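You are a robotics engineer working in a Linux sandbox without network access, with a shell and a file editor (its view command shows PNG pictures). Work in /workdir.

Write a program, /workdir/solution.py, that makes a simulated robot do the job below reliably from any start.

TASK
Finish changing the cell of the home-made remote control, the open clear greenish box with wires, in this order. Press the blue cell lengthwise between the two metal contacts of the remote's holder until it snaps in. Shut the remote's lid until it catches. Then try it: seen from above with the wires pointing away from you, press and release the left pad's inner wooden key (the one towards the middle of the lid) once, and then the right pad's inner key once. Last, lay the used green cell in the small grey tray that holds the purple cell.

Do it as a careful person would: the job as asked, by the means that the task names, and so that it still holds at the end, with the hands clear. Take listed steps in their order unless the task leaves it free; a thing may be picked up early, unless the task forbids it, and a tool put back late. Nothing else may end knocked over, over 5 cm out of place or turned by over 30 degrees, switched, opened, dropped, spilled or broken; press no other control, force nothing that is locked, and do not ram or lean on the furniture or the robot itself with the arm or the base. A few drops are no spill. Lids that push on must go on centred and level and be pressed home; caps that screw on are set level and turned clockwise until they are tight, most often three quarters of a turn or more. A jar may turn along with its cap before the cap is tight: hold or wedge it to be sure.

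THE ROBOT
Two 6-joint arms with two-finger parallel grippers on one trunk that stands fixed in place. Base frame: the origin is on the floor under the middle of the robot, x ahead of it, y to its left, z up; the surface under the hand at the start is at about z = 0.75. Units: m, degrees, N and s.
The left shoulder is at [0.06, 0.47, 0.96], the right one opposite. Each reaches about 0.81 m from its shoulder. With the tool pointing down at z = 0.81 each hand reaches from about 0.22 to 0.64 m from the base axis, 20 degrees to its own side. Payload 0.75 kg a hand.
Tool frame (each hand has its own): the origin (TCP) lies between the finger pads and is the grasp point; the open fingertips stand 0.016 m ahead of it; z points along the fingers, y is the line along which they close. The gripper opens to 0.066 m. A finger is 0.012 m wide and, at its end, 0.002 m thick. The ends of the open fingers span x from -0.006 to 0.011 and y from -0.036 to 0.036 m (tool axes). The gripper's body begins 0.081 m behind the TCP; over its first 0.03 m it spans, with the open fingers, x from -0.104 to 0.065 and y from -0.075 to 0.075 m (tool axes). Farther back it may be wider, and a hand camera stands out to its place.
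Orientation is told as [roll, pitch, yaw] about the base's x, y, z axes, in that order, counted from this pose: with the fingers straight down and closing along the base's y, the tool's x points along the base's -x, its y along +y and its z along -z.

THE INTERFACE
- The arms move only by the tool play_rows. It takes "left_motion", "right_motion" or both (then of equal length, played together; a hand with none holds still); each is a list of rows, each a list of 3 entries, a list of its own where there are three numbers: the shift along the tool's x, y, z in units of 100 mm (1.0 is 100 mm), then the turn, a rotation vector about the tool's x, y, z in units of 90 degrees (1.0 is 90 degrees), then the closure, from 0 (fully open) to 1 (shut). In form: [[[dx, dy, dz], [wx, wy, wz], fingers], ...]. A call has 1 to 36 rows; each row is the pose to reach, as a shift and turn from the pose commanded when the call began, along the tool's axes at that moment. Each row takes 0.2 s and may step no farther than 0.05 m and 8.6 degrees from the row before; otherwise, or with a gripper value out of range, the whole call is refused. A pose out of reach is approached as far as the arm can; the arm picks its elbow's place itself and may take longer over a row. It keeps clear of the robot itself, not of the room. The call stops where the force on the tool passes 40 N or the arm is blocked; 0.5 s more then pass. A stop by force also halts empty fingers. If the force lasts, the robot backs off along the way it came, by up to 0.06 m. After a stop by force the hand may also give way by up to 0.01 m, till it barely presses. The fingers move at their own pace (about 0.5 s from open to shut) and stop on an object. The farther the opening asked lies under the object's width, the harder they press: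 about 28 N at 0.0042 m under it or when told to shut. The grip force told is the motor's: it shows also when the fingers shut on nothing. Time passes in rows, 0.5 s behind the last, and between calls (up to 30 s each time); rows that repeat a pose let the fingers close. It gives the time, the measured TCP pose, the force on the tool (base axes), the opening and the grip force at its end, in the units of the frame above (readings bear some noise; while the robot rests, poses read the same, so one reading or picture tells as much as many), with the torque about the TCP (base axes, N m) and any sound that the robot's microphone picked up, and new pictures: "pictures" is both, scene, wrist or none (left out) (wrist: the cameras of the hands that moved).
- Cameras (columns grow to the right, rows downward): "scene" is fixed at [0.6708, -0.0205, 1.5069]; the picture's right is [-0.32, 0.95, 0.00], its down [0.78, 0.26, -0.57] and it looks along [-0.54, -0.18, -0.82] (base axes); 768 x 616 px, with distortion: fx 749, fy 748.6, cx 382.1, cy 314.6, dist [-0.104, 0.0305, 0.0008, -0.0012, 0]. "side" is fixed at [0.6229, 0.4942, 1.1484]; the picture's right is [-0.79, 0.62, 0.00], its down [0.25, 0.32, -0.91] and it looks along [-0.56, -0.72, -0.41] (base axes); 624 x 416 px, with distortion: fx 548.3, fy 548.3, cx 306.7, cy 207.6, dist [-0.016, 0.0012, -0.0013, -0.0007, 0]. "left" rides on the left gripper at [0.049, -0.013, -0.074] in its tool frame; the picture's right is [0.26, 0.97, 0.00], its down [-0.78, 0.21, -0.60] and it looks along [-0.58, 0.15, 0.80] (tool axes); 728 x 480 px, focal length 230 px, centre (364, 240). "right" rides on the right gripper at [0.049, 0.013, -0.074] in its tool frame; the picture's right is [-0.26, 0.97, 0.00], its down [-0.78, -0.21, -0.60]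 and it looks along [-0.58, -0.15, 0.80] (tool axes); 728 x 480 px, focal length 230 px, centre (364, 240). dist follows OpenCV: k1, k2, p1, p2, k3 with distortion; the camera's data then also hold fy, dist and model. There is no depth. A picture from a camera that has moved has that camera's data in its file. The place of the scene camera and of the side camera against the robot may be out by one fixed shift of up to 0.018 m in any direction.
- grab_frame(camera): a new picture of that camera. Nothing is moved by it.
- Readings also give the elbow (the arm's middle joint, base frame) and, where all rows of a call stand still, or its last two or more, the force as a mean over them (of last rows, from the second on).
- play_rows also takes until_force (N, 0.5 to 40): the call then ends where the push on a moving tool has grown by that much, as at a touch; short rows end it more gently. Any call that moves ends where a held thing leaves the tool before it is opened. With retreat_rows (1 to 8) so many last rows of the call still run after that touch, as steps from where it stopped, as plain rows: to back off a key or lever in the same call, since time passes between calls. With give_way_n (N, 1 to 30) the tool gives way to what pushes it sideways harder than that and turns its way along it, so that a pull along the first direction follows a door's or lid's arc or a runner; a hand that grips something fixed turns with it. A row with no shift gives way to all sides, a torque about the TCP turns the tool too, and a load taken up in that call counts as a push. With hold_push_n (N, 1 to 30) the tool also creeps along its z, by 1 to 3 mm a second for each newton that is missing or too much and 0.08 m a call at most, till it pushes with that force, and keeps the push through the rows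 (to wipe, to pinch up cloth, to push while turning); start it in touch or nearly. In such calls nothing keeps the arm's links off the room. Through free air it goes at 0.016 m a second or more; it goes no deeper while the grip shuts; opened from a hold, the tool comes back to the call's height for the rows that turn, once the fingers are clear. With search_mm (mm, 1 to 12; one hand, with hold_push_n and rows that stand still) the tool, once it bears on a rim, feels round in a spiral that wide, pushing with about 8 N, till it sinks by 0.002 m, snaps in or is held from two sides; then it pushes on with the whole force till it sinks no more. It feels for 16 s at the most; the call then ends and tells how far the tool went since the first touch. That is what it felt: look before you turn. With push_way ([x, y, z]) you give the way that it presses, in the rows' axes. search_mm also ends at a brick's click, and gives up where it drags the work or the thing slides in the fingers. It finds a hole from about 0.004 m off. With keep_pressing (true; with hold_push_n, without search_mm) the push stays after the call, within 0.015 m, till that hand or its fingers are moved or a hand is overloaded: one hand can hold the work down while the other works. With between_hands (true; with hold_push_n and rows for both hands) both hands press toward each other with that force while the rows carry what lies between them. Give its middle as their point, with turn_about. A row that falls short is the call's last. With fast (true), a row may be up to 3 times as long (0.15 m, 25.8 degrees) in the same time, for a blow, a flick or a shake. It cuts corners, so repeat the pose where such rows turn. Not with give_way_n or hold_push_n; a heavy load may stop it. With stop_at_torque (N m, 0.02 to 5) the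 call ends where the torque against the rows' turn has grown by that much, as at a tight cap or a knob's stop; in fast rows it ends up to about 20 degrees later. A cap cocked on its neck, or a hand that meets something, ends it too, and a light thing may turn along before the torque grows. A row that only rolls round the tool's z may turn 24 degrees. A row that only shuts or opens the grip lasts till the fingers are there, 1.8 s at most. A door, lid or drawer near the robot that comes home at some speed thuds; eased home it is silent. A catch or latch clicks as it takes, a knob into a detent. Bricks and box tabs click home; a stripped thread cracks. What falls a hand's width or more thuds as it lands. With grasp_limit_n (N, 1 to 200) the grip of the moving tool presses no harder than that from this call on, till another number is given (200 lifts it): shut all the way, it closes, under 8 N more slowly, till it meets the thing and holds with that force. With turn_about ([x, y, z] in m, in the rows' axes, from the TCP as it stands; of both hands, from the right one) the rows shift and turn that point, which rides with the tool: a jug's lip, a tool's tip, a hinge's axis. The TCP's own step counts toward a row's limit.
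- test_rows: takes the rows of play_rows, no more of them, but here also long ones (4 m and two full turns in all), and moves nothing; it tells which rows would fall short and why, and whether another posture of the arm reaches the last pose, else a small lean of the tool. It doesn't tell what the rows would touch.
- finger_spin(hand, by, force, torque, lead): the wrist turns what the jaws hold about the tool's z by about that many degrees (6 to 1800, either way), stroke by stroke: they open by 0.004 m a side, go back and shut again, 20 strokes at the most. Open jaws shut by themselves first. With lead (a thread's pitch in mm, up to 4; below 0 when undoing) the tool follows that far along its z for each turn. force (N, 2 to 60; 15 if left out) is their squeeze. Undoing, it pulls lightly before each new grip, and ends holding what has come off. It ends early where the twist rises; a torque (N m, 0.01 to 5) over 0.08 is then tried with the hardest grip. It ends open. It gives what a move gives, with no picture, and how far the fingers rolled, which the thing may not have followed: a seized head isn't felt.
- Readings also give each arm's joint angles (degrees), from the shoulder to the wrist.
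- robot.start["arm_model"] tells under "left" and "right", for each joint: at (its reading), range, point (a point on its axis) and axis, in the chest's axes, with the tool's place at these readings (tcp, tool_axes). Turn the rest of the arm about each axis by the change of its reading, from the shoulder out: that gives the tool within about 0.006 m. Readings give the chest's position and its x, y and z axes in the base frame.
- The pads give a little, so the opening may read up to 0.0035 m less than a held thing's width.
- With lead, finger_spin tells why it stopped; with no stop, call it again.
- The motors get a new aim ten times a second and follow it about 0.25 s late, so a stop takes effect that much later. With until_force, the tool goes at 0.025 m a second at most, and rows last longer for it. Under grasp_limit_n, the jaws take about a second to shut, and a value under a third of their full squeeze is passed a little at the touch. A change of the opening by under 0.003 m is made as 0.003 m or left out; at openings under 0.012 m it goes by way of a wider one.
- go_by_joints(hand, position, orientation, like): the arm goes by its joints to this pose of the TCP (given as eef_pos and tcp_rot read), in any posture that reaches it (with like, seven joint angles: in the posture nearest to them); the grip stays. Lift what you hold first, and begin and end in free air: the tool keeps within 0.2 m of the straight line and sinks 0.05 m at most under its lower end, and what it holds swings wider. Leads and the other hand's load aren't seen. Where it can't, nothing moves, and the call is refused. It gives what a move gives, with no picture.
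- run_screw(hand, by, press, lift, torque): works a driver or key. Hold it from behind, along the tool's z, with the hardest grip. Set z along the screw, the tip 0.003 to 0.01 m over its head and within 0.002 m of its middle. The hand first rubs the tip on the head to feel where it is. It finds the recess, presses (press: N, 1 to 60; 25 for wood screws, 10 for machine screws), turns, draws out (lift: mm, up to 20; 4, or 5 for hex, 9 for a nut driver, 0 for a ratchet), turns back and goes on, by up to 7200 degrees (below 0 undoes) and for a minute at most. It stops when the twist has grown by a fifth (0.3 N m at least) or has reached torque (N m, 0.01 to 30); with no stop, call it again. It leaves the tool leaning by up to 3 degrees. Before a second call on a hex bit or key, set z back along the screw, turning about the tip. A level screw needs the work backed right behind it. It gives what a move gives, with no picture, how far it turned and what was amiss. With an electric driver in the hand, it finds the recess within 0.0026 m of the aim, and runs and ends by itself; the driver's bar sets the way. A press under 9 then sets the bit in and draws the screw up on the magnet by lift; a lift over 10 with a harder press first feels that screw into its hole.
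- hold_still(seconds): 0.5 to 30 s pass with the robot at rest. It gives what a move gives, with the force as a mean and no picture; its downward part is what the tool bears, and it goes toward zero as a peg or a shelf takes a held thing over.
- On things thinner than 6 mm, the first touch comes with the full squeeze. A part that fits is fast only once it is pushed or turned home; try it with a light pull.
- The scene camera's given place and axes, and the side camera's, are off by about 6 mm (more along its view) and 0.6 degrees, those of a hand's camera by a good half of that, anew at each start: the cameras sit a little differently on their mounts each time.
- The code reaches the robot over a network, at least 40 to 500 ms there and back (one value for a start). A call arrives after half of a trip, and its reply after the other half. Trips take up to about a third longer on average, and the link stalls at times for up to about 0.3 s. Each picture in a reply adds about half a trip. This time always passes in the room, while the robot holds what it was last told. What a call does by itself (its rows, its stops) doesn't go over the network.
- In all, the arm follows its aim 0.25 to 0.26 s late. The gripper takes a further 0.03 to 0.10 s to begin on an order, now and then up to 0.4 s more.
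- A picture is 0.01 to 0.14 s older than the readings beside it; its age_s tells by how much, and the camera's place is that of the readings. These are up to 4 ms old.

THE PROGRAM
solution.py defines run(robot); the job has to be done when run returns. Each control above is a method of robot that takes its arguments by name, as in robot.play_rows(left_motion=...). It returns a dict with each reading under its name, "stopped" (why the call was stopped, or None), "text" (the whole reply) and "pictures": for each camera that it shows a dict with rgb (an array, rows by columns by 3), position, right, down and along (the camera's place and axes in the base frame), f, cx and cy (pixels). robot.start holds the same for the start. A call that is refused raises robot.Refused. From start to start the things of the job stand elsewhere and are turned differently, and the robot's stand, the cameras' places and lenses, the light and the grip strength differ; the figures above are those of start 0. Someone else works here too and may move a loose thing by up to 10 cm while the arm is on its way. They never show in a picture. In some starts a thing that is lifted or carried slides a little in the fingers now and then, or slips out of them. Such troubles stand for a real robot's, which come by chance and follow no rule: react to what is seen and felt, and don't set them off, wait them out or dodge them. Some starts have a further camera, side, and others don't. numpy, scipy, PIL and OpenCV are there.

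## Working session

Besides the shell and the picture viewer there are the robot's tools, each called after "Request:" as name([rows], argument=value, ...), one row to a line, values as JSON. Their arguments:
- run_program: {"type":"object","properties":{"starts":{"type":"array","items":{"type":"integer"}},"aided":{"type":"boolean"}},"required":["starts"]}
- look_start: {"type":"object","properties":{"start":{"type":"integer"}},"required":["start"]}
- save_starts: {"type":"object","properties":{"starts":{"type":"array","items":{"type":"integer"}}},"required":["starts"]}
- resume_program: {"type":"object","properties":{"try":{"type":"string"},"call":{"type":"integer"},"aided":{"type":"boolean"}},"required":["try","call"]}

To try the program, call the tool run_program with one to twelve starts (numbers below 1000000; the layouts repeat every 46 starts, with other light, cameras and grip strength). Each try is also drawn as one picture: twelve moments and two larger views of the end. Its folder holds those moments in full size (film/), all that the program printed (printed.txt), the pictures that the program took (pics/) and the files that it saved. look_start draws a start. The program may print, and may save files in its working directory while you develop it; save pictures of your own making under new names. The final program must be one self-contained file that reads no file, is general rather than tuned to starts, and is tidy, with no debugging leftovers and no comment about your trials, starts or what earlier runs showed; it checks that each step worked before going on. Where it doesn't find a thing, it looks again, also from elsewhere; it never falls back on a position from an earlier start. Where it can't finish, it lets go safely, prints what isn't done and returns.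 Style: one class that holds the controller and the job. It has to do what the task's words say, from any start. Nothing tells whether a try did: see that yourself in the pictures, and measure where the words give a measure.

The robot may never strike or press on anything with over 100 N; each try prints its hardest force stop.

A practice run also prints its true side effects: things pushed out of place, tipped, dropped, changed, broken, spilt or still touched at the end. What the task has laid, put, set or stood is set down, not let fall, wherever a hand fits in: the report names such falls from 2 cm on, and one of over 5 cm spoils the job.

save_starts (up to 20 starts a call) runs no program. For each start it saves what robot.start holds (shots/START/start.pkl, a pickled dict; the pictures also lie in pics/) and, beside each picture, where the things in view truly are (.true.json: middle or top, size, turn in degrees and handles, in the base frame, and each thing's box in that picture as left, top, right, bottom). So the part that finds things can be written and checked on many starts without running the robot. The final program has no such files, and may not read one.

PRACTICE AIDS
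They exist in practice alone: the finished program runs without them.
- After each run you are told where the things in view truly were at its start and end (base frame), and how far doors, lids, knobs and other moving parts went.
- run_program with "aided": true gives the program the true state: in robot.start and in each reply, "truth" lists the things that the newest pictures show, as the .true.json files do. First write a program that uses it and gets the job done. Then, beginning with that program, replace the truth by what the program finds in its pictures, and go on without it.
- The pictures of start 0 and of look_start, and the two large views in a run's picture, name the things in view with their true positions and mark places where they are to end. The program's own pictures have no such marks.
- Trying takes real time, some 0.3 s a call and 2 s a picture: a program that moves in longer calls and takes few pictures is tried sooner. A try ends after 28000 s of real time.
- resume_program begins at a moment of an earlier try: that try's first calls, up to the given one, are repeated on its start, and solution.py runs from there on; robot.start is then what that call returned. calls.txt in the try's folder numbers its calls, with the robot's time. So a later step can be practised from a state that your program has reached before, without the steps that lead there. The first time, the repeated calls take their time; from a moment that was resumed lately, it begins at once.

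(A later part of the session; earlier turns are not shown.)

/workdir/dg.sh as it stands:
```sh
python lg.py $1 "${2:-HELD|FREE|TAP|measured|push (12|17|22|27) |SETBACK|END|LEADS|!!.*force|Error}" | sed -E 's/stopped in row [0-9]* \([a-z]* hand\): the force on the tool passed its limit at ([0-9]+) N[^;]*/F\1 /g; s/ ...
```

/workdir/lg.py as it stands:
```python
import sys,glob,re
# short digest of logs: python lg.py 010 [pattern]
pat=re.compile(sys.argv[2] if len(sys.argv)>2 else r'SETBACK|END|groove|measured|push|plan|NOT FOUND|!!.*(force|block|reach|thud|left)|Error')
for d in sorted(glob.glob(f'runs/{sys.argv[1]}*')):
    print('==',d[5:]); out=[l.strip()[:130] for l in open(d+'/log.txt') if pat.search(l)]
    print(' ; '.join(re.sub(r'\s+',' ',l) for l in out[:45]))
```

Request:
run_program(starts=[147,206,215,99,104,96,193,261], aided=true)

```text
start 147: the program ran to its end; ended at 461 s after 313 calls; force stops 0; side effects: none; picture: runs/071_start147/film.png
truly, at the start (base frame, m): remote control middle [0.496, 0.001, 0.76], turned 97.0 degrees; remote control lid middle [0.557, 0.007, 0.792], turned to 120.3 degrees (shut 0.0, open 125.0); left pad inner key middle [0.567, -0.01, 0.795], slid to -0.0 (shut 0.0, open 0.002); right pad inner key middle [0.562, 0.031, 0.797], slid to -0.0 (shut 0.0, open 0.002); lithium cell middle [0.27, -0.059, 0.757], turned 41.0 degrees; cell tray top [0.34, 0.05, 0.753], turned -90.0 degrees; lithium cell middle [0.3, -0.22, 0.757], turned -90.0 degrees; craft stick middle [0.44, 0.135, 0.751], turned -87.0 degrees; blue and red wire middle [0.388, 0.054, 0.762]; green and black wire middle [0.39, 0.054, 0.761]; craft stick middle [0.447, 0.162, 0.751], turned -80.0 degrees; near gear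 motor middle [0.439, 0.085, 0.755], turned -62.0 degrees; near gear motor flag middle [0.459, 0.095, 0.755], turned to 0.0 degrees (shut 0.0, open 360.0); lithium cell middle [0.364, 0.05, 0.761], turned -89.0 degrees; near small motor middle [0.445, 0.065, 0.758], turned -80.0 degrees; near small motor flag middle [0.45, 0.066, 0.758], turned to -0.0 degrees (shut 0.0, open 360.0)
truly, at the end (base frame, m): remote control middle [0.484, -0.004, 0.76], turned 83.0 degrees; remote control lid middle [0.486, -0.005, 0.77], turned to -0.0 degrees (shut 0.0, open 125.0); left pad inner key middle [0.477, -0.022, 0.775], slid to -0.0 (shut 0.0, open 0.002); right pad inner key middle [0.48, 0.019, 0.775], slid to -0.0 (shut 0.0, open 0.002); lithium cell middle [0.336, 0.05, 0.761], turned 90.0 degrees; cell tray top [0.341, 0.051, 0.753], turned -90.0 degrees; craft stick offcut middle [0.375, 0.45, 0.751], turned -18.0 degrees; spare motor middle [0.385, -0.46, 0.758], turned -30.0 degrees; solder coil middle [0.44, -0.49, 0.754], turned -90.0 degrees; spare motor middle [0.39, -0.56, 0.758], turned -110.0 degrees; cardboard plate middle [0.45, 0.34, 0.751], turned -86.0 degrees; cardboard plate middle [0.45, 0.52, 0.751], turned -97.0 degrees; craft stick offcut middle [0.375, 0.252, 0.751], turned 10.0 degrees; brass tip cleaner middle [0.525, -0.465, 0.761], turned -90.0 degrees; craft stick middle [0.44, 0.216, 0.751], turned -82.0 degrees; craft stick offcut middle [0.528, 0.272, 0.751], turned -155.0 degrees
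truly, parts that move: remote control lid turns from 0 (shut) to 125 (open) degrees: 120.3 at the start, -0 to 125 on the way, -0 at the end; left pad inner key slides from 0 (shut) to 2 (open) mm: -0 at the start, -0 to 1.5 on the way, -0 at the end; right pad inner key slides from 0 (shut) to 2 (open) mm: -0 at the start, -0 to 1.5 on the way, -0 at the end; near gear motor flag turns from 0 (shut) to 360 (open) degrees: 0 at the start, 0 to 0 on the way, 0 at the end; near small motor flag turns from 0 (shut) to 360 (open) degrees: -0 at the start, -0 to 46765.8 on the way, 46765.8 at the end; far gear motor flag turns from 0 (shut) to 360 (open) degrees: -0 at the start, -0 to -0 on the way, 0 at the end; left pad outer key slides from 0 (shut) to 2 (open) mm: -0 at the start, -0 to -0 on the way, -0 at the end; test button slides from 0 (shut) to 2 (open) mm: -0 at the start, -0 to -0 on the way, -0 at the end
Setback: the blue cell sits too high in the fingers to be let go.
The job is done.

start 206: the program ran to its end; ended at 323 s after 210 calls; force stops 0; side effects: none; picture: runs/071_start206/film.png
truly, at the start (base frame, m): remote control middle [0.399, 0.014, 0.779], turned 56.0 degrees; remote control lid middle [0.456, -0.025, 0.773], turned to 122.2 degrees (shut 0.0, open 125.0); left pad inner key middle [0.453, -0.044, 0.771], slid to -0.0 (shut 0.0, open 0.002); right pad inner key middle [0.477, -0.011, 0.773], slid to -0.0 (shut 0.0, open 0.002); lithium cell middle [0.303, 0.083, 0.757], turned -96.0 degrees; cell tray top [0.39, 0.15, 0.753], turned -90.0 degrees; lithium cell middle [0.35, -0.12, 0.757], turned -90.0 degrees; left pad outer key middle [0.439, -0.068, 0.771], slid to -0.0 (shut 0.0, open 0.002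); left pad forward key middle [0.457, -0.062, 0.777], slid to -0.0 (shut 0.0, open 0.002); left pad reverse key middle [0.436, -0.049, 0.765], slid to -0.0 (shut 0.0, open 0.002); right pad forward key middle [0.495, -0.008, 0.779], slid to -0.0 (shut 0.0, open 0.002); near gear motor flag middle [0.476, -0.019, 0.755], turned to 0.0 degrees (shut 0.0, open 360.0); right pad reverse key middle [0.474, 0.006, 0.767], slid to -0.0 (shut 0.0, open 0.002); near gear motor middle [0.467, 0.002, 0.755], turned -156.0 degrees; right pad outer key middle [0.491, 0.01, 0.774], slid to -0.0 (shut 0.0, open 0.002); near small motor middle [0.401, 0.025, 0.758], turned -9.0 degrees
truly, at the end (base frame, m): remote control middle [0.375, 0.038, 0.771], turned 51.0 degrees; remote control lid middle [0.378, 0.034, 0.781], turned to -0.0 degrees (shut 0.0, open 125.0); left pad inner key middle [0.362, 0.024, 0.787], slid to -0.0 (shut 0.0, open 0.002); right pad inner key middle [0.387, 0.056, 0.789], slid to -0.0 (shut 0.0, open 0.002); lithium cell middle [0.389, 0.147, 0.761], turned -90.0 degrees; cell tray top [0.391, 0.15, 0.753], turned -90.0 degrees; spare motor middle [0.44, -0.46, 0.758], turned -110.0 degrees; craft stick offcut middle [0.425, 0.352, 0.751], turned 10.0 degrees; spare motor middle [0.435, -0.36, 0.758], turned -30.0 degrees; craft stick offcut middle [0.425, 0.55, 0.751], turned -18.0 degrees; solder coil middle [0.49, -0.39, 0.754], turned -90.0 degrees; cardboard plate middle [0.5, 0.44, 0.751], turned -86.0 degrees; craft stick middle [0.49, 0.316, 0.751], turned -82.0 degrees; craft stick middle [0.504, 0.289, 0.751], turned -87.0 degrees; pliers middle [0.455, -0.632, 0.756], turned -78.0 degrees; craft stick middle [0.497, 0.262, 0.751], turned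 -80.0 degrees
truly, parts that move: remote control lid turns from 0 (shut) to 125 (open) degrees: 122.2 at the start, -0 to 125 on the way, -0 at the end; left pad inner key slides from 0 (shut) to 2 (open) mm: -0 at the start, -0 to 1.5 on the way, -0 at the end; right pad inner key slides from 0 (shut) to 2 (open) mm: -0 at the start, -0 to 1.5 on the way, -0 at the end; left pad outer key slides from 0 (shut) to 2 (open) mm: -0 at the start, -0 to -0 on the way, -0 at the end; left pad forward key slides from 0 (shut) to 2 (open) mm: -0 at the start, -0 to -0 on the way, -0 at the end; left pad reverse key slides from 0 (shut) to 2 (open) mm: -0 at the start, -0 to -0 on the way, -0 at the end; right pad forward key slides from 0 (shut) to 2 (open) mm: -0 at the start, -0 to -0 on the way, -0 at the end; near gear motor flag turns from 0 (shut) to 360 (open) degrees: 0 at the start, 0 to 0 on the way, 0 at the end
The job is done.

start 215: the program ran to its end; ended at 271 s after 192 calls; force stops 0; side effects: none; picture: runs/071_start215/film.png
truly, at the start (base frame, m): remote control middle [0.465, -0.027, 0.76], turned 110.0 degrees; remote control lid middle [0.523, -0.007, 0.792], turned to 121.1 degrees (shut 0.0, open 125.0); left pad inner key middle [0.537, -0.02, 0.795], slid to -0.0 (shut 0.0, open 0.002); right pad inner key middle [0.523, 0.018, 0.796], slid to -0.0 (shut 0.0, open 0.002); lithium cell middle [0.302, 0.051, 0.757], turned -80.0 degrees; cell tray top [0.39, 0.1, 0.753], turned -90.0 degrees; cell tray middle [0.39, 0.1, 0.757], turned -90.0 degrees; lithium cell middle [0.414, 0.1, 0.761], turned -89.0 degrees; near small motor flag middle [0.41, -0.007, 0.759], turned to 2.7 degrees (shut 0.0, open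 360.0); near small motor middle [0.411, -0.011, 0.76], turned 16.0 degrees; lithium cell middle [0.35, -0.17, 0.757], turned -90.0 degrees; blue and red wire middle [0.313, -0.027, 0.753]; right pad outer key middle [0.514, 0.041, 0.796], slid to -0.0 (shut 0.0, open 0.002); green and black wire middle [0.312, -0.029, 0.753]; far gear motor middle [0.359, -0.032, 0.755], turned -81.0 degrees; far gear motor flag middle [0.381, -0.028, 0.755], turned to -0.0 degrees (shut 0.0, open 360.0)
truly, at the end (base frame, m): remote control middle [0.451, -0.076, 0.76], turned 104.0 degrees; remote control lid middle [0.453, -0.076, 0.77], turned to -0.0 degrees (shut 0.0, open 125.0); left pad inner key middle [0.451, -0.095, 0.775], slid to -0.0 (shut 0.0, open 0.002); right pad inner key middle [0.439, -0.056, 0.775], slid to -0.0 (shut 0.0, open 0.002); lithium cell middle [0.389, 0.099, 0.761], turned 90.0 degrees; cell tray top [0.39, 0.1, 0.753], turned -90.0 degrees; spare motor middle [0.435, -0.41, 0.758], turned -30.0 degrees; craft stick offcut middle [0.425, 0.5, 0.751], turned -18.0 degrees; spare motor middle [0.44, -0.51, 0.758], turned -110.0 degrees; craft stick offcut middle [0.425, 0.302, 0.751], turned 10.0 degrees; solder coil middle [0.49, -0.44, 0.754], turned -90.0 degrees; cardboard plate middle [0.5, 0.39, 0.751], turned -86.0 degrees; craft stick middle [0.49, 0.266, 0.751], turned -82.0 degrees; cardboard plate middle [0.5, 0.57, 0.751], turned -97.0 degrees; craft stick middle [0.504, 0.239, 0.751], turned -87.0 degrees; brass tip cleaner middle [0.575, -0.415, 0.761], turned -90.0 degrees
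truly, parts that move: remote control lid turns from 0 (shut) to 125 (open) degrees: 121.1 at the start, -0 to 125 on the way, -0 at the end; left pad inner key slides from 0 (shut) to 2 (open) mm: -0 at the start, -0 to 1.5 on the way, -0 at the end; right pad inner key slides from 0 (shut) to 2 (open) mm: -0 at the start, -0 to 1.5 on the way, -0 at the end; near small motor flag turns from 0 (shut) to 360 (open) degrees: 2.7 at the start, 0.5 to 47149 on the way, 47148.7 at the end; right pad outer key slides from 0 (shut) to 2 (open) mm: -0 at the start, -0 to -0 on the way, -0 at the end; far gear motor flag turns from 0 (shut) to 360 (open) degrees: -0 at the start, -0 to -0 on the way, -0 at the end; far small motor flag turns from 0 (shut) to 360 (open) degrees: -0 at the start, -0 to 44008.4 on the way, 44008.4 at the end; near gear motor flag turns from 0 (shut) to 360 (open) degrees: 0 at the start, 0 to 0 on the way, 0 at the end
The job is done.

start 99: the program ran to its end; ended at 286 s after 191 calls; force stops 0; side effects: none; picture: runs/071_start99/film.png
truly, at the start (base frame, m): remote control middle [0.512, 0.024, 0.76], turned 102.0 degrees; remote control lid middle [0.572, 0.037, 0.792], turned to 120.2 degrees (shut 0.0, open 125.0); left pad inner key middle [0.583, 0.021, 0.795], slid to -0.0 (shut 0.0, open 0.002); right pad inner key middle [0.575, 0.061, 0.797], slid to -0.0 (shut 0.0, open 0.002); lithium cell middle [0.324, 0.022, 0.757], turned 74.0 degrees; cell tray top [0.39, 0.05, 0.753], turned -90.0 degrees; green and black wire middle [0.401, 0.057, 0.769]; blue and red wire middle [0.399, 0.057, 0.768]; near gear motor middle [0.447, 0.103, 0.755], turned -57.0 degrees; near gear motor flag middle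 [0.466, 0.115, 0.755], turned to 0.0 degrees (shut 0.0, open 360.0); lithium cell middle [0.414, 0.05, 0.761], turned -89.0 degrees; near small motor middle [0.455, 0.084, 0.758], turned -76.0 degrees; near small motor flag middle [0.46, 0.085, 0.758], turned to -0.0 degrees (shut 0.0, open 360.0); cell tray middle [0.39, 0.05, 0.757], turned -90.0 degrees; craft stick middle [0.49, 0.135, 0.751], turned -87.0 degrees; lithium cell middle [0.35, -0.22, 0.757], turned -90.0 degrees
truly, at the end (base frame, m): remote control middle [0.488, 0.022, 0.76], turned 107.0 degrees; remote control lid middle [0.49, 0.021, 0.77], turned to -0.0 degrees (shut 0.0, open 125.0); left pad inner key middle [0.488, 0.003, 0.775], slid to -0.0 (shut 0.0, open 0.002); right pad inner key middle [0.475, 0.041, 0.775], slid to -0.0 (shut 0.0, open 0.002); lithium cell middle [0.383, 0.051, 0.761], turned 90.0 degrees; cell tray top [0.381, 0.052, 0.753], turned -91.0 degrees; craft stick offcut middle [0.425, 0.45, 0.751], turned -18.0 degrees; spare motor middle [0.435, -0.46, 0.758], turned -30.0 degrees; spare motor middle [0.44, -0.56, 0.758], turned -110.0 degrees; solder coil middle [0.49, -0.49, 0.754], turned -90.0 degrees; craft stick offcut middle [0.425, 0.252, 0.751], turned 10.0 degrees; cardboard plate middle [0.5, 0.34, 0.751], turned -86.0 degrees; cardboard plate middle [0.5, 0.52, 0.751], turned -97.0 degrees; brass tip cleaner middle [0.575, -0.465, 0.761], turned -90.0 degrees; craft stick offcut middle [0.575, 0.435, 0.751], turned -75.0 degrees; craft stick middle [0.49, 0.216, 0.751], turned -82.0 degrees
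truly, parts that move: remote control lid turns from 0 (shut) to 125 (open) degrees: 120.2 at the start, -0 to 123 on the way, -0 at the end; left pad inner key slides from 0 (shut) to 2 (open) mm: -0 at the start, -0 to 1.5 on the way, -0 at the end; right pad inner key slides from 0 (shut) to 2 (open) mm: -0 at the start, -0 to 1.5 on the way, -0 at the end; near gear motor flag turns from 0 (shut) to 360 (open) degrees: 0 at the start, 0 to 0 on the way, 0 at the end; near small motor flag turns from 0 (shut) to 360 (open) degrees: -0 at the start, -0 to 44622.1 on the way, 44622.1 at the end; far gear motor flag turns from 0 (shut) to 360 (open) degrees: -0 at the start, -0 to -0 on the way, -0 at the end; far small motor flag turns from 0 (shut) to 360 (open) degrees: 0 at the start, 0 to 0 on the way, 0 at the end; test button slides from 0 (shut) to 2 (open) mm: -0 at the start, -0 to -0 on the way, -0 at the end
The job is done.

start 104: the program ran to its end; ended at 242 s after 176 calls; force stops 0; side effects: none; picture: runs/071_start104/film.png
truly, at the start (base frame, m): remote control middle [0.391, -0.203, 0.76], turned -87.0 degrees; remote control lid middle [0.33, -0.205, 0.792], turned to 120.2 degrees (shut 0.0, open 125.0); left pad inner key middle [0.321, -0.188, 0.795], slid to -0.0 (shut 0.0, open 0.002); right pad inner key middle [0.322, -0.228, 0.797], slid to -0.0 (shut 0.0, open 0.002); lithium cell middle [0.273, -0.023, 0.757], turned 107.0 degrees; cell tray top [0.34, 0.05, 0.753], turned -90.0 degrees; spare motor middle [0.385, -0.46, 0.758], turned -30.0 degrees; solder coil middle [0.44, -0.49, 0.754], turned -90.0 degrees; brass tip cleaner middle [0.525, -0.465, 0.761], turned -90.0 degrees; near gear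 motor flag middle [0.421, -0.3, 0.755], turned to 0.0 degrees (shut 0.0, open 360.0); right pad outer key middle [0.324, -0.253, 0.796], slid to -0.0 (shut 0.0, open 0.002); near gear motor middle [0.442, -0.291, 0.755], turned 113.0 degrees; right pad forward key middle [0.316, -0.241, 0.809], slid to -0.0 (shut 0.0, open 0.002); spare motor middle [0.39, -0.56, 0.758], turned -110.0 degrees; near small motor flag middle [0.432, -0.272, 0.758], turned to -0.0 degrees (shut 0.0, open 360.0); near small motor middle [0.437, -0.271, 0.758], turned 95.0 degrees
truly, at the end (base frame, m): remote control middle [0.421, -0.207, 0.76], turned -86.0 degrees; remote control lid middle [0.419, -0.206, 0.77], turned to -0.0 degrees (shut 0.0, open 125.0); left pad inner key middle [0.425, -0.188, 0.775], slid to -0.0 (shut 0.0, open 0.002); right pad inner key middle [0.429, -0.228, 0.775], slid to -0.0 (shut 0.0, open 0.002); lithium cell middle [0.339, 0.052, 0.761], turned 89.0 degrees; cell tray top [0.34, 0.05, 0.753], turned -90.0 degrees; spare motor middle [0.385, -0.46, 0.758], turned -30.0 degrees; solder coil middle [0.44, -0.49, 0.754], turned -90.0 degrees; spare motor middle [0.39, -0.56, 0.758], turned -110.0 degrees; near gear motor flag middle [0.42, -0.3, 0.755], turned to 0.0 degrees (shut 0.0, open 360.0); cardboard plate middle [0.45, 0.34, 0.751], turned -86.0 degrees; craft stick offcut middle [0.375, 0.252, 0.751], turned 10.0 degrees; near gear motor middle [0.441, -0.292, 0.755], turned 112.0 degrees; right pad outer key middle [0.43, -0.253, 0.775], slid to -0.0 (shut 0.0, open 0.002); right pad reverse key middle [0.416, -0.241, 0.775], slid to -0.0 (shut 0.0, open 0.002); near small motor middle [0.437, -0.272, 0.758], turned 92.0 degrees
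truly, parts that move: remote control lid turns from 0 (shut) to 125 (open) degrees: 120.2 at the start, -0 to 122.3 on the way, -0 at the end; left pad inner key slides from 0 (shut) to 2 (open) mm: -0 at the start, -0 to 1.5 on the way, -0 at the end; right pad inner key slides from 0 (shut) to 2 (open) mm: -0 at the start, -0 to 1.5 on the way, -0 at the end; near gear motor flag turns from 0 (shut) to 360 (open) degrees: 0 at the start, 0 to 0 on the way, 0 at the end; right pad outer key slides from 0 (shut) to 2 (open) mm: -0 at the start, -0 to -0 on the way, -0 at the end; right pad forward key slides from 0 (shut) to 2 (open) mm: -0 at the start, -0 to -0 on the way, -0 at the end; near small motor flag turns from 0 (shut) to 360 (open) degrees: -0 at the start, -0 to 47805.1 on the way, 47805.1 at the end; right pad reverse key slides from 0 (shut) to 2 (open) mm: -0 at the start, -0 to -0 on the way, -0 at the end
The job is done.

start 96: the program ran to its end; ended at 293 s after 181 calls; force stops 0; side effects: none; picture: runs/071_start96/film.png
truly, at the start (base frame, m): remote control middle [0.34, -0.123, 0.76], turned 101.0 degrees; remote control lid middle [0.4, -0.111, 0.792], turned to 120.2 degrees (shut 0.0, open 125.0); left pad inner key middle [0.411, -0.127, 0.795], slid to -0.0 (shut 0.0, open 0.002); right pad inner key middle [0.404, -0.087, 0.797], slid to -0.0 (shut 0.0, open 0.002); lithium cell middle [0.247, 0.02, 0.757], turned -177.0 degrees; cell tray top [0.34, 0.05, 0.753], turned -90.0 degrees; left pad forward key middle [0.421, -0.139, 0.808], slid to -0.0 (shut 0.0, open 0.002); left pad outer key middle [0.417, -0.154, 0.797], slid to -0.0 (shut 0.0, open 0.002); left pad reverse key middle [0.408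, -0.142, 0.785], slid to -0.0 (shut 0.0, open 0.002); right pad forward key middle [0.408, -0.073, 0.809], slid to -0.0 (shut 0.0, open 0.002); lithium cell middle [0.3, -0.22, 0.757], turned -90.0 degrees; right pad outer key middle [0.399, -0.063, 0.796], slid to -0.0 (shut 0.0, open 0.002); right pad reverse key middle [0.395, -0.077, 0.785], slid to -0.0 (shut 0.0, open 0.002); far small motor flag middle [0.252, -0.128, 0.758], turned to -0.0 degrees (shut 0.0, open 360.0); far small motor middle [0.247, -0.129, 0.758], turned -80.0 degrees; far gear motor flag middle [0.257, -0.11, 0.755], turned to -0.0 degrees (shut 0.0, open 360.0)
truly, at the end (base frame, m): remote control middle [0.335, -0.13, 0.76], turned 101.0 degrees; remote control lid middle [0.337, -0.131, 0.77], turned to -0.0 degrees (shut 0.0, open 125.0); left pad inner key middle [0.333, -0.149, 0.775], slid to -0.0 (shut 0.0, open 0.002); right pad inner key middle [0.324, -0.11, 0.775], slid to -0.0 (shut 0.0, open 0.002); lithium cell middle [0.341, 0.053, 0.761], turned -89.0 degrees; cell tray top [0.34, 0.05, 0.753], turned -90.0 degrees; spare motor middle [0.385, -0.46, 0.758], turned -30.0 degrees; craft stick offcut middle [0.375, 0.45, 0.751], turned -18.0 degrees; solder coil middle [0.44, -0.49, 0.754], turned -90.0 degrees; spare motor middle [0.39, -0.56, 0.758], turned -110.0 degrees; cardboard plate middle [0.45, 0.34, 0.751], turned -86.0 degrees; cardboard plate middle [0.45, 0.52, 0.751], turned -97.0 degrees; craft stick offcut middle [0.375, 0.252, 0.751], turned 10.0 degrees; brass tip cleaner middle [0.525, -0.465, 0.761], turned -90.0 degrees; left pad outer key middle [0.337, -0.177, 0.775], slid to -0.0 (shut 0.0, open 0.002); craft stick offcut middle [0.525, 0.435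, 0.751], turned -75.0 degrees
truly, parts that move: remote control lid turns from 0 (shut) to 125 (open) degrees: 120.2 at the start, -0 to 121.3 on the way, -0 at the end; left pad inner key slides from 0 (shut) to 2 (open) mm: -0 at the start, -0 to 1.5 on the way, -0 at the end; right pad inner key slides from 0 (shut) to 2 (open) mm: -0 at the start, -0 to 1.5 on the way, -0 at the end; left pad forward key slides from 0 (shut) to 2 (open) mm: -0 at the start, -0 to -0 on the way, -0 at the end; left pad outer key slides from 0 (shut) to 2 (open) mm: -0 at the start, -0 to -0 on the way, -0 at the end; left pad reverse key slides from 0 (shut) to 2 (open) mm: -0 at the start, -0 to -0 on the way, -0 at the end; right pad forward key slides from 0 (shut) to 2 (open) mm: -0 at the start, -0 to -0 on the way, -0 at the end; right pad outer key slides from 0 (shut) to 2 (open) mm: -0 at the start, -0 to -0 on the way, -0 at the end
The job is done.

start 193: the program ran to its end; ended at 813 s after 470 calls; force stops 0; side effects: none; picture: runs/071_start193/film.png
truly, at the start (base frame, m): remote control middle [0.496, 0.001, 0.76], turned 97.0 degrees; remote control lid middle [0.557, 0.007, 0.792], turned to 120.3 degrees (shut 0.0, open 125.0); left pad inner key middle [0.567, -0.01, 0.795], slid to -0.0 (shut 0.0, open 0.002); right pad inner key middle [0.562, 0.031, 0.797], slid to -0.0 (shut 0.0, open 0.002); lithium cell middle [0.27, -0.059, 0.757], turned 41.0 degrees; cell tray top [0.34, 0.05, 0.753], turned -90.0 degrees; lithium cell middle [0.3, -0.22, 0.757], turned -90.0 degrees; lithium cell middle [0.364, 0.05, 0.761], turned -89.0 degrees; blue and red wire middle [0.388, 0.054, 0.762]; green and black wire middle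 [0.39, 0.054, 0.761]; cell tray middle [0.34, 0.05, 0.757], turned -90.0 degrees; craft stick middle [0.44, 0.135, 0.751], turned -87.0 degrees; near gear motor middle [0.439, 0.085, 0.755], turned -62.0 degrees; far gear motor flag middle [0.47, -0.103, 0.755], turned to -0.0 degrees (shut 0.0, open 360.0); far small motor middle [0.419, -0.015, 0.758], turned -34.0 degrees; far small motor flag middle [0.422, -0.011, 0.758], turned to -6.0 degrees (shut 0.0, open 360.0)
truly, at the end (base frame, m): remote control middle [0.468, -0.025, 0.76], turned 107.0 degrees; remote control lid middle [0.498, -0.017, 0.8], turned to 69.3 degrees (shut 0.0, open 125.0); left pad inner key middle [0.505, -0.033, 0.808], slid to -0.0 (shut 0.0, open 0.002); right pad inner key middle [0.493, 0.005, 0.81], slid to -0.0 (shut 0.0, open 0.002); lithium cell middle [0.27, -0.059, 0.757], turned 41.0 degrees; cell tray top [0.34, 0.05, 0.753], turned -90.0 degrees; spare motor middle [0.385, -0.46, 0.758], turned -30.0 degrees; craft stick offcut middle [0.375, 0.45, 0.751], turned -18.0 degrees; solder coil middle [0.44, -0.49, 0.754], turned -90.0 degrees; spare motor middle [0.39, -0.56, 0.758], turned -110.0 degrees; cardboard plate middle [0.45, 0.34, 0.751], turned -86.0 degrees; cardboard plate middle [0.45, 0.52, 0.751], turned -97.0 degrees; craft stick offcut middle [0.375, 0.252, 0.751], turned 10.0 degrees; brass tip cleaner middle [0.525, -0.465, 0.761], turned -90.0 degrees; craft stick offcut middle [0.525, 0.435, 0.751], turned -75.0 degrees; craft stick middle [0.44, 0.216, 0.751], turned -82.0 degrees
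truly, parts that move: remote control lid turns from 0 (shut) to 125 (open) degrees: 120.3 at the start, 54.6 to 125 on the way, 69.3 at the end; left pad inner key slides from 0 (shut) to 2 (open) mm: -0 at the start, -0 to -0 on the way, -0 at the end; right pad inner key slides from 0 (shut) to 2 (open) mm: -0 at the start, -0 to -0 on the way, -0 at the end; far gear motor flag turns from 0 (shut) to 360 (open) degrees: -0 at the start, -0 to -0 on the way, -0 at the end; far small motor flag turns from 0 (shut) to 360 (open) degrees: -6 at the start, -6 to -6 on the way, -6 at the end; test button slides from 0 (shut) to 2 (open) mm: -0 at the start, -0 to -0 on the way, -0 at the end; right pad forward key slides from 0 (shut) to 2 (open) mm: -0 at the start, -0 to -0 on the way, -0 at the end; right pad outer key slides from 0 (shut) to 2 (open) mm: -0 at the start, -0 to -0 on the way, -0 at the end
Setback: the blue cell sits too high in the fingers to be let go.
Setback: the hand did not settle at the remote.
Setback: the lid did not catch.
Setback: the lid did not catch.
Setback: the lid did not catch.
Setback: the lid did not catch.
Setback: the lid did not catch.
Setback: the hand did not settle at the remote.
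Setback: the hand did not settle at the remote.
Setback: the hand did not settle at the remote.
Not done: shut the lid; press the left pad's inner key; press the right pad's inner key; lay the green cell in the tray.

start 261: the program ran to its end; ended at 342 s after 217 calls; force stops 0; side effects: none; picture: runs/071_start261/film.png
truly, at the start (base frame, m): remote control middle [0.465, -0.027, 0.76], turned 110.0 degrees; remote control lid middle [0.523, -0.007, 0.792], turned to 121.1 degrees (shut 0.0, open 125.0); left pad inner key middle [0.537, -0.02, 0.795], slid to -0.0 (shut 0.0, open 0.002); right pad inner key middle [0.523, 0.018, 0.796], slid to -0.0 (shut 0.0, open 0.002); lithium cell middle [0.302, 0.051, 0.757], turned -80.0 degrees; cell tray top [0.39, 0.1, 0.753], turned -90.0 degrees; lithium cell middle [0.414, 0.1, 0.761], turned -89.0 degrees; cell tray middle [0.39, 0.1, 0.757], turned -90.0 degrees; craft stick middle [0.49, 0.185, 0.751], turned -87.0 degrees; right pad outer key middle [0.514, 0.041, 0.796], slid to -0.0 (shut 0.0, open 0.002); right pad forward key middle [0.526, 0.032, 0.808], slid to -0.0 (shut 0.0, open 0.002); craft stick middle [0.497, 0.212, 0.751], turned -80.0 degrees; right pad reverse key middle [0.513, 0.026, 0.785], slid to -0.0 (shut 0.0, open 0.002); craft stick middle [0.504, 0.239, 0.751], turned -87.0 degrees; near small motor flag middle [0.41, -0.006, 0.759], turned to 2.7 degrees (shut 0.0, open 360.0); near small motor middle [0.411, -0.011, 0.76], turned 16.0 degrees
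truly, at the end (base frame, m): remote control middle [0.446, -0.1, 0.76], turned 79.0 degrees; remote control lid middle [0.447, -0.101, 0.77], turned to -0.0 degrees (shut 0.0, open 125.0); left pad inner key middle [0.437, -0.117, 0.775], slid to -0.0 (shut 0.0, open 0.002); right pad inner key middle [0.443, -0.077, 0.775], slid to -0.0 (shut 0.0, open 0.002); lithium cell middle [0.393, 0.098, 0.761], turned 90.0 degrees; cell tray top [0.39, 0.1, 0.753], turned -90.0 degrees; spare motor middle [0.435, -0.41, 0.758], turned -30.0 degrees; craft stick offcut middle [0.425, 0.5, 0.751], turned -18.0 degrees; spare motor middle [0.44, -0.51, 0.758], turned -110.0 degrees; craft stick offcut middle [0.425, 0.302, 0.751], turned 10.0 degrees; solder coil middle [0.49, -0.44, 0.754], turned -90.0 degrees; cardboard plate middle [0.5, 0.39, 0.751], turned -86.0 degrees; craft stick middle [0.49, 0.266, 0.751], turned -82.0 degrees; cardboard plate middle [0.5, 0.57, 0.751], turned -97.0 degrees; brass tip cleaner middle [0.575, -0.415, 0.761], turned -90.0 degrees; craft stick middle [0.504, 0.239, 0.751], turned -87.0 degrees
truly, parts that move: remote control lid turns from 0 (shut) to 125 (open) degrees: 121.1 at the start, -0 to 125 on the way, -0 at the end; left pad inner key slides from 0 (shut) to 2 (open) mm: -0 at the start, -0 to 1.5 on the way, -0 at the end; right pad inner key slides from 0 (shut) to 2 (open) mm: -0 at the start, -0 to 1.5 on the way, -0 at the end; right pad outer key slides from 0 (shut) to 2 (open) mm: -0 at the start, -0 to -0 on the way, -0 at the end; right pad forward key slides from 0 (shut) to 2 (open) mm: -0 at the start, -0 to -0 on the way, -0 at the end; right pad reverse key slides from 0 (shut) to 2 (open) mm: -0 at the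 start, -0 to -0 on the way, -0 at the end; near small motor flag turns from 0 (shut) to 360 (open) degrees: 2.7 at the start, 2.7 to 53009.2 on the way, 53009.2 at the end; far small motor flag turns from 0 (shut) to 360 (open) degrees: -0 at the start, -2.2 to 56017 on the way, 56017 at the end
The job is done.
```

```bash
cd /workdir; cut -c1-170 runs/071_start193/printed.txt | head -150; ./dg.sh 071 TAP 100
```

```text
Setback: the blue cell sits too high in the fingers to be let go.
Setback: the hand did not settle at the remote.
Setback: the lid did not catch.
Setback: the lid did not catch.
Setback: the lid did not catch.
Setback: the lid did not catch.
Setback: the lid did not catch.
Setback: the hand did not settle at the remote.
Setback: the hand did not settle at the remote.
Setback: the hand did not settle at the remote.
Not done: shut the lid; press the left pad's inner key; press the right pad's inner key; lay the green cell in the tray.
== 071_start104
TAP [2, 0] L21 F14 gap29 ; TAP [2, 0] L22 F15 gap29
== 071_start147
TAP [2, 0] L24 F27 gap24 ; TAP [2, 0] L31 F18 gap27
== 071_start193

== 071_start206
TAP [2, 0] L23 F14 gap24 ; TAP [2, 0] L24 F20 gap24
== 071_start215
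TAP [2, 0] L23 F24 gap24 ; TAP [2, 0] L23 F19 gap24
== 071_start261
TAP [2, 0] L22 F21 gap29 ; TAP [2, 0] L22 F22 gap26
== 071_start96
TAP [2, 0] L21 F19 gap24 ; TAP [2, 0] L23 F15 gap22
== 071_start99
TAP [2, 0] L33 F28 gap29 ; TAP [2, 0] L21 F24 gap29
```

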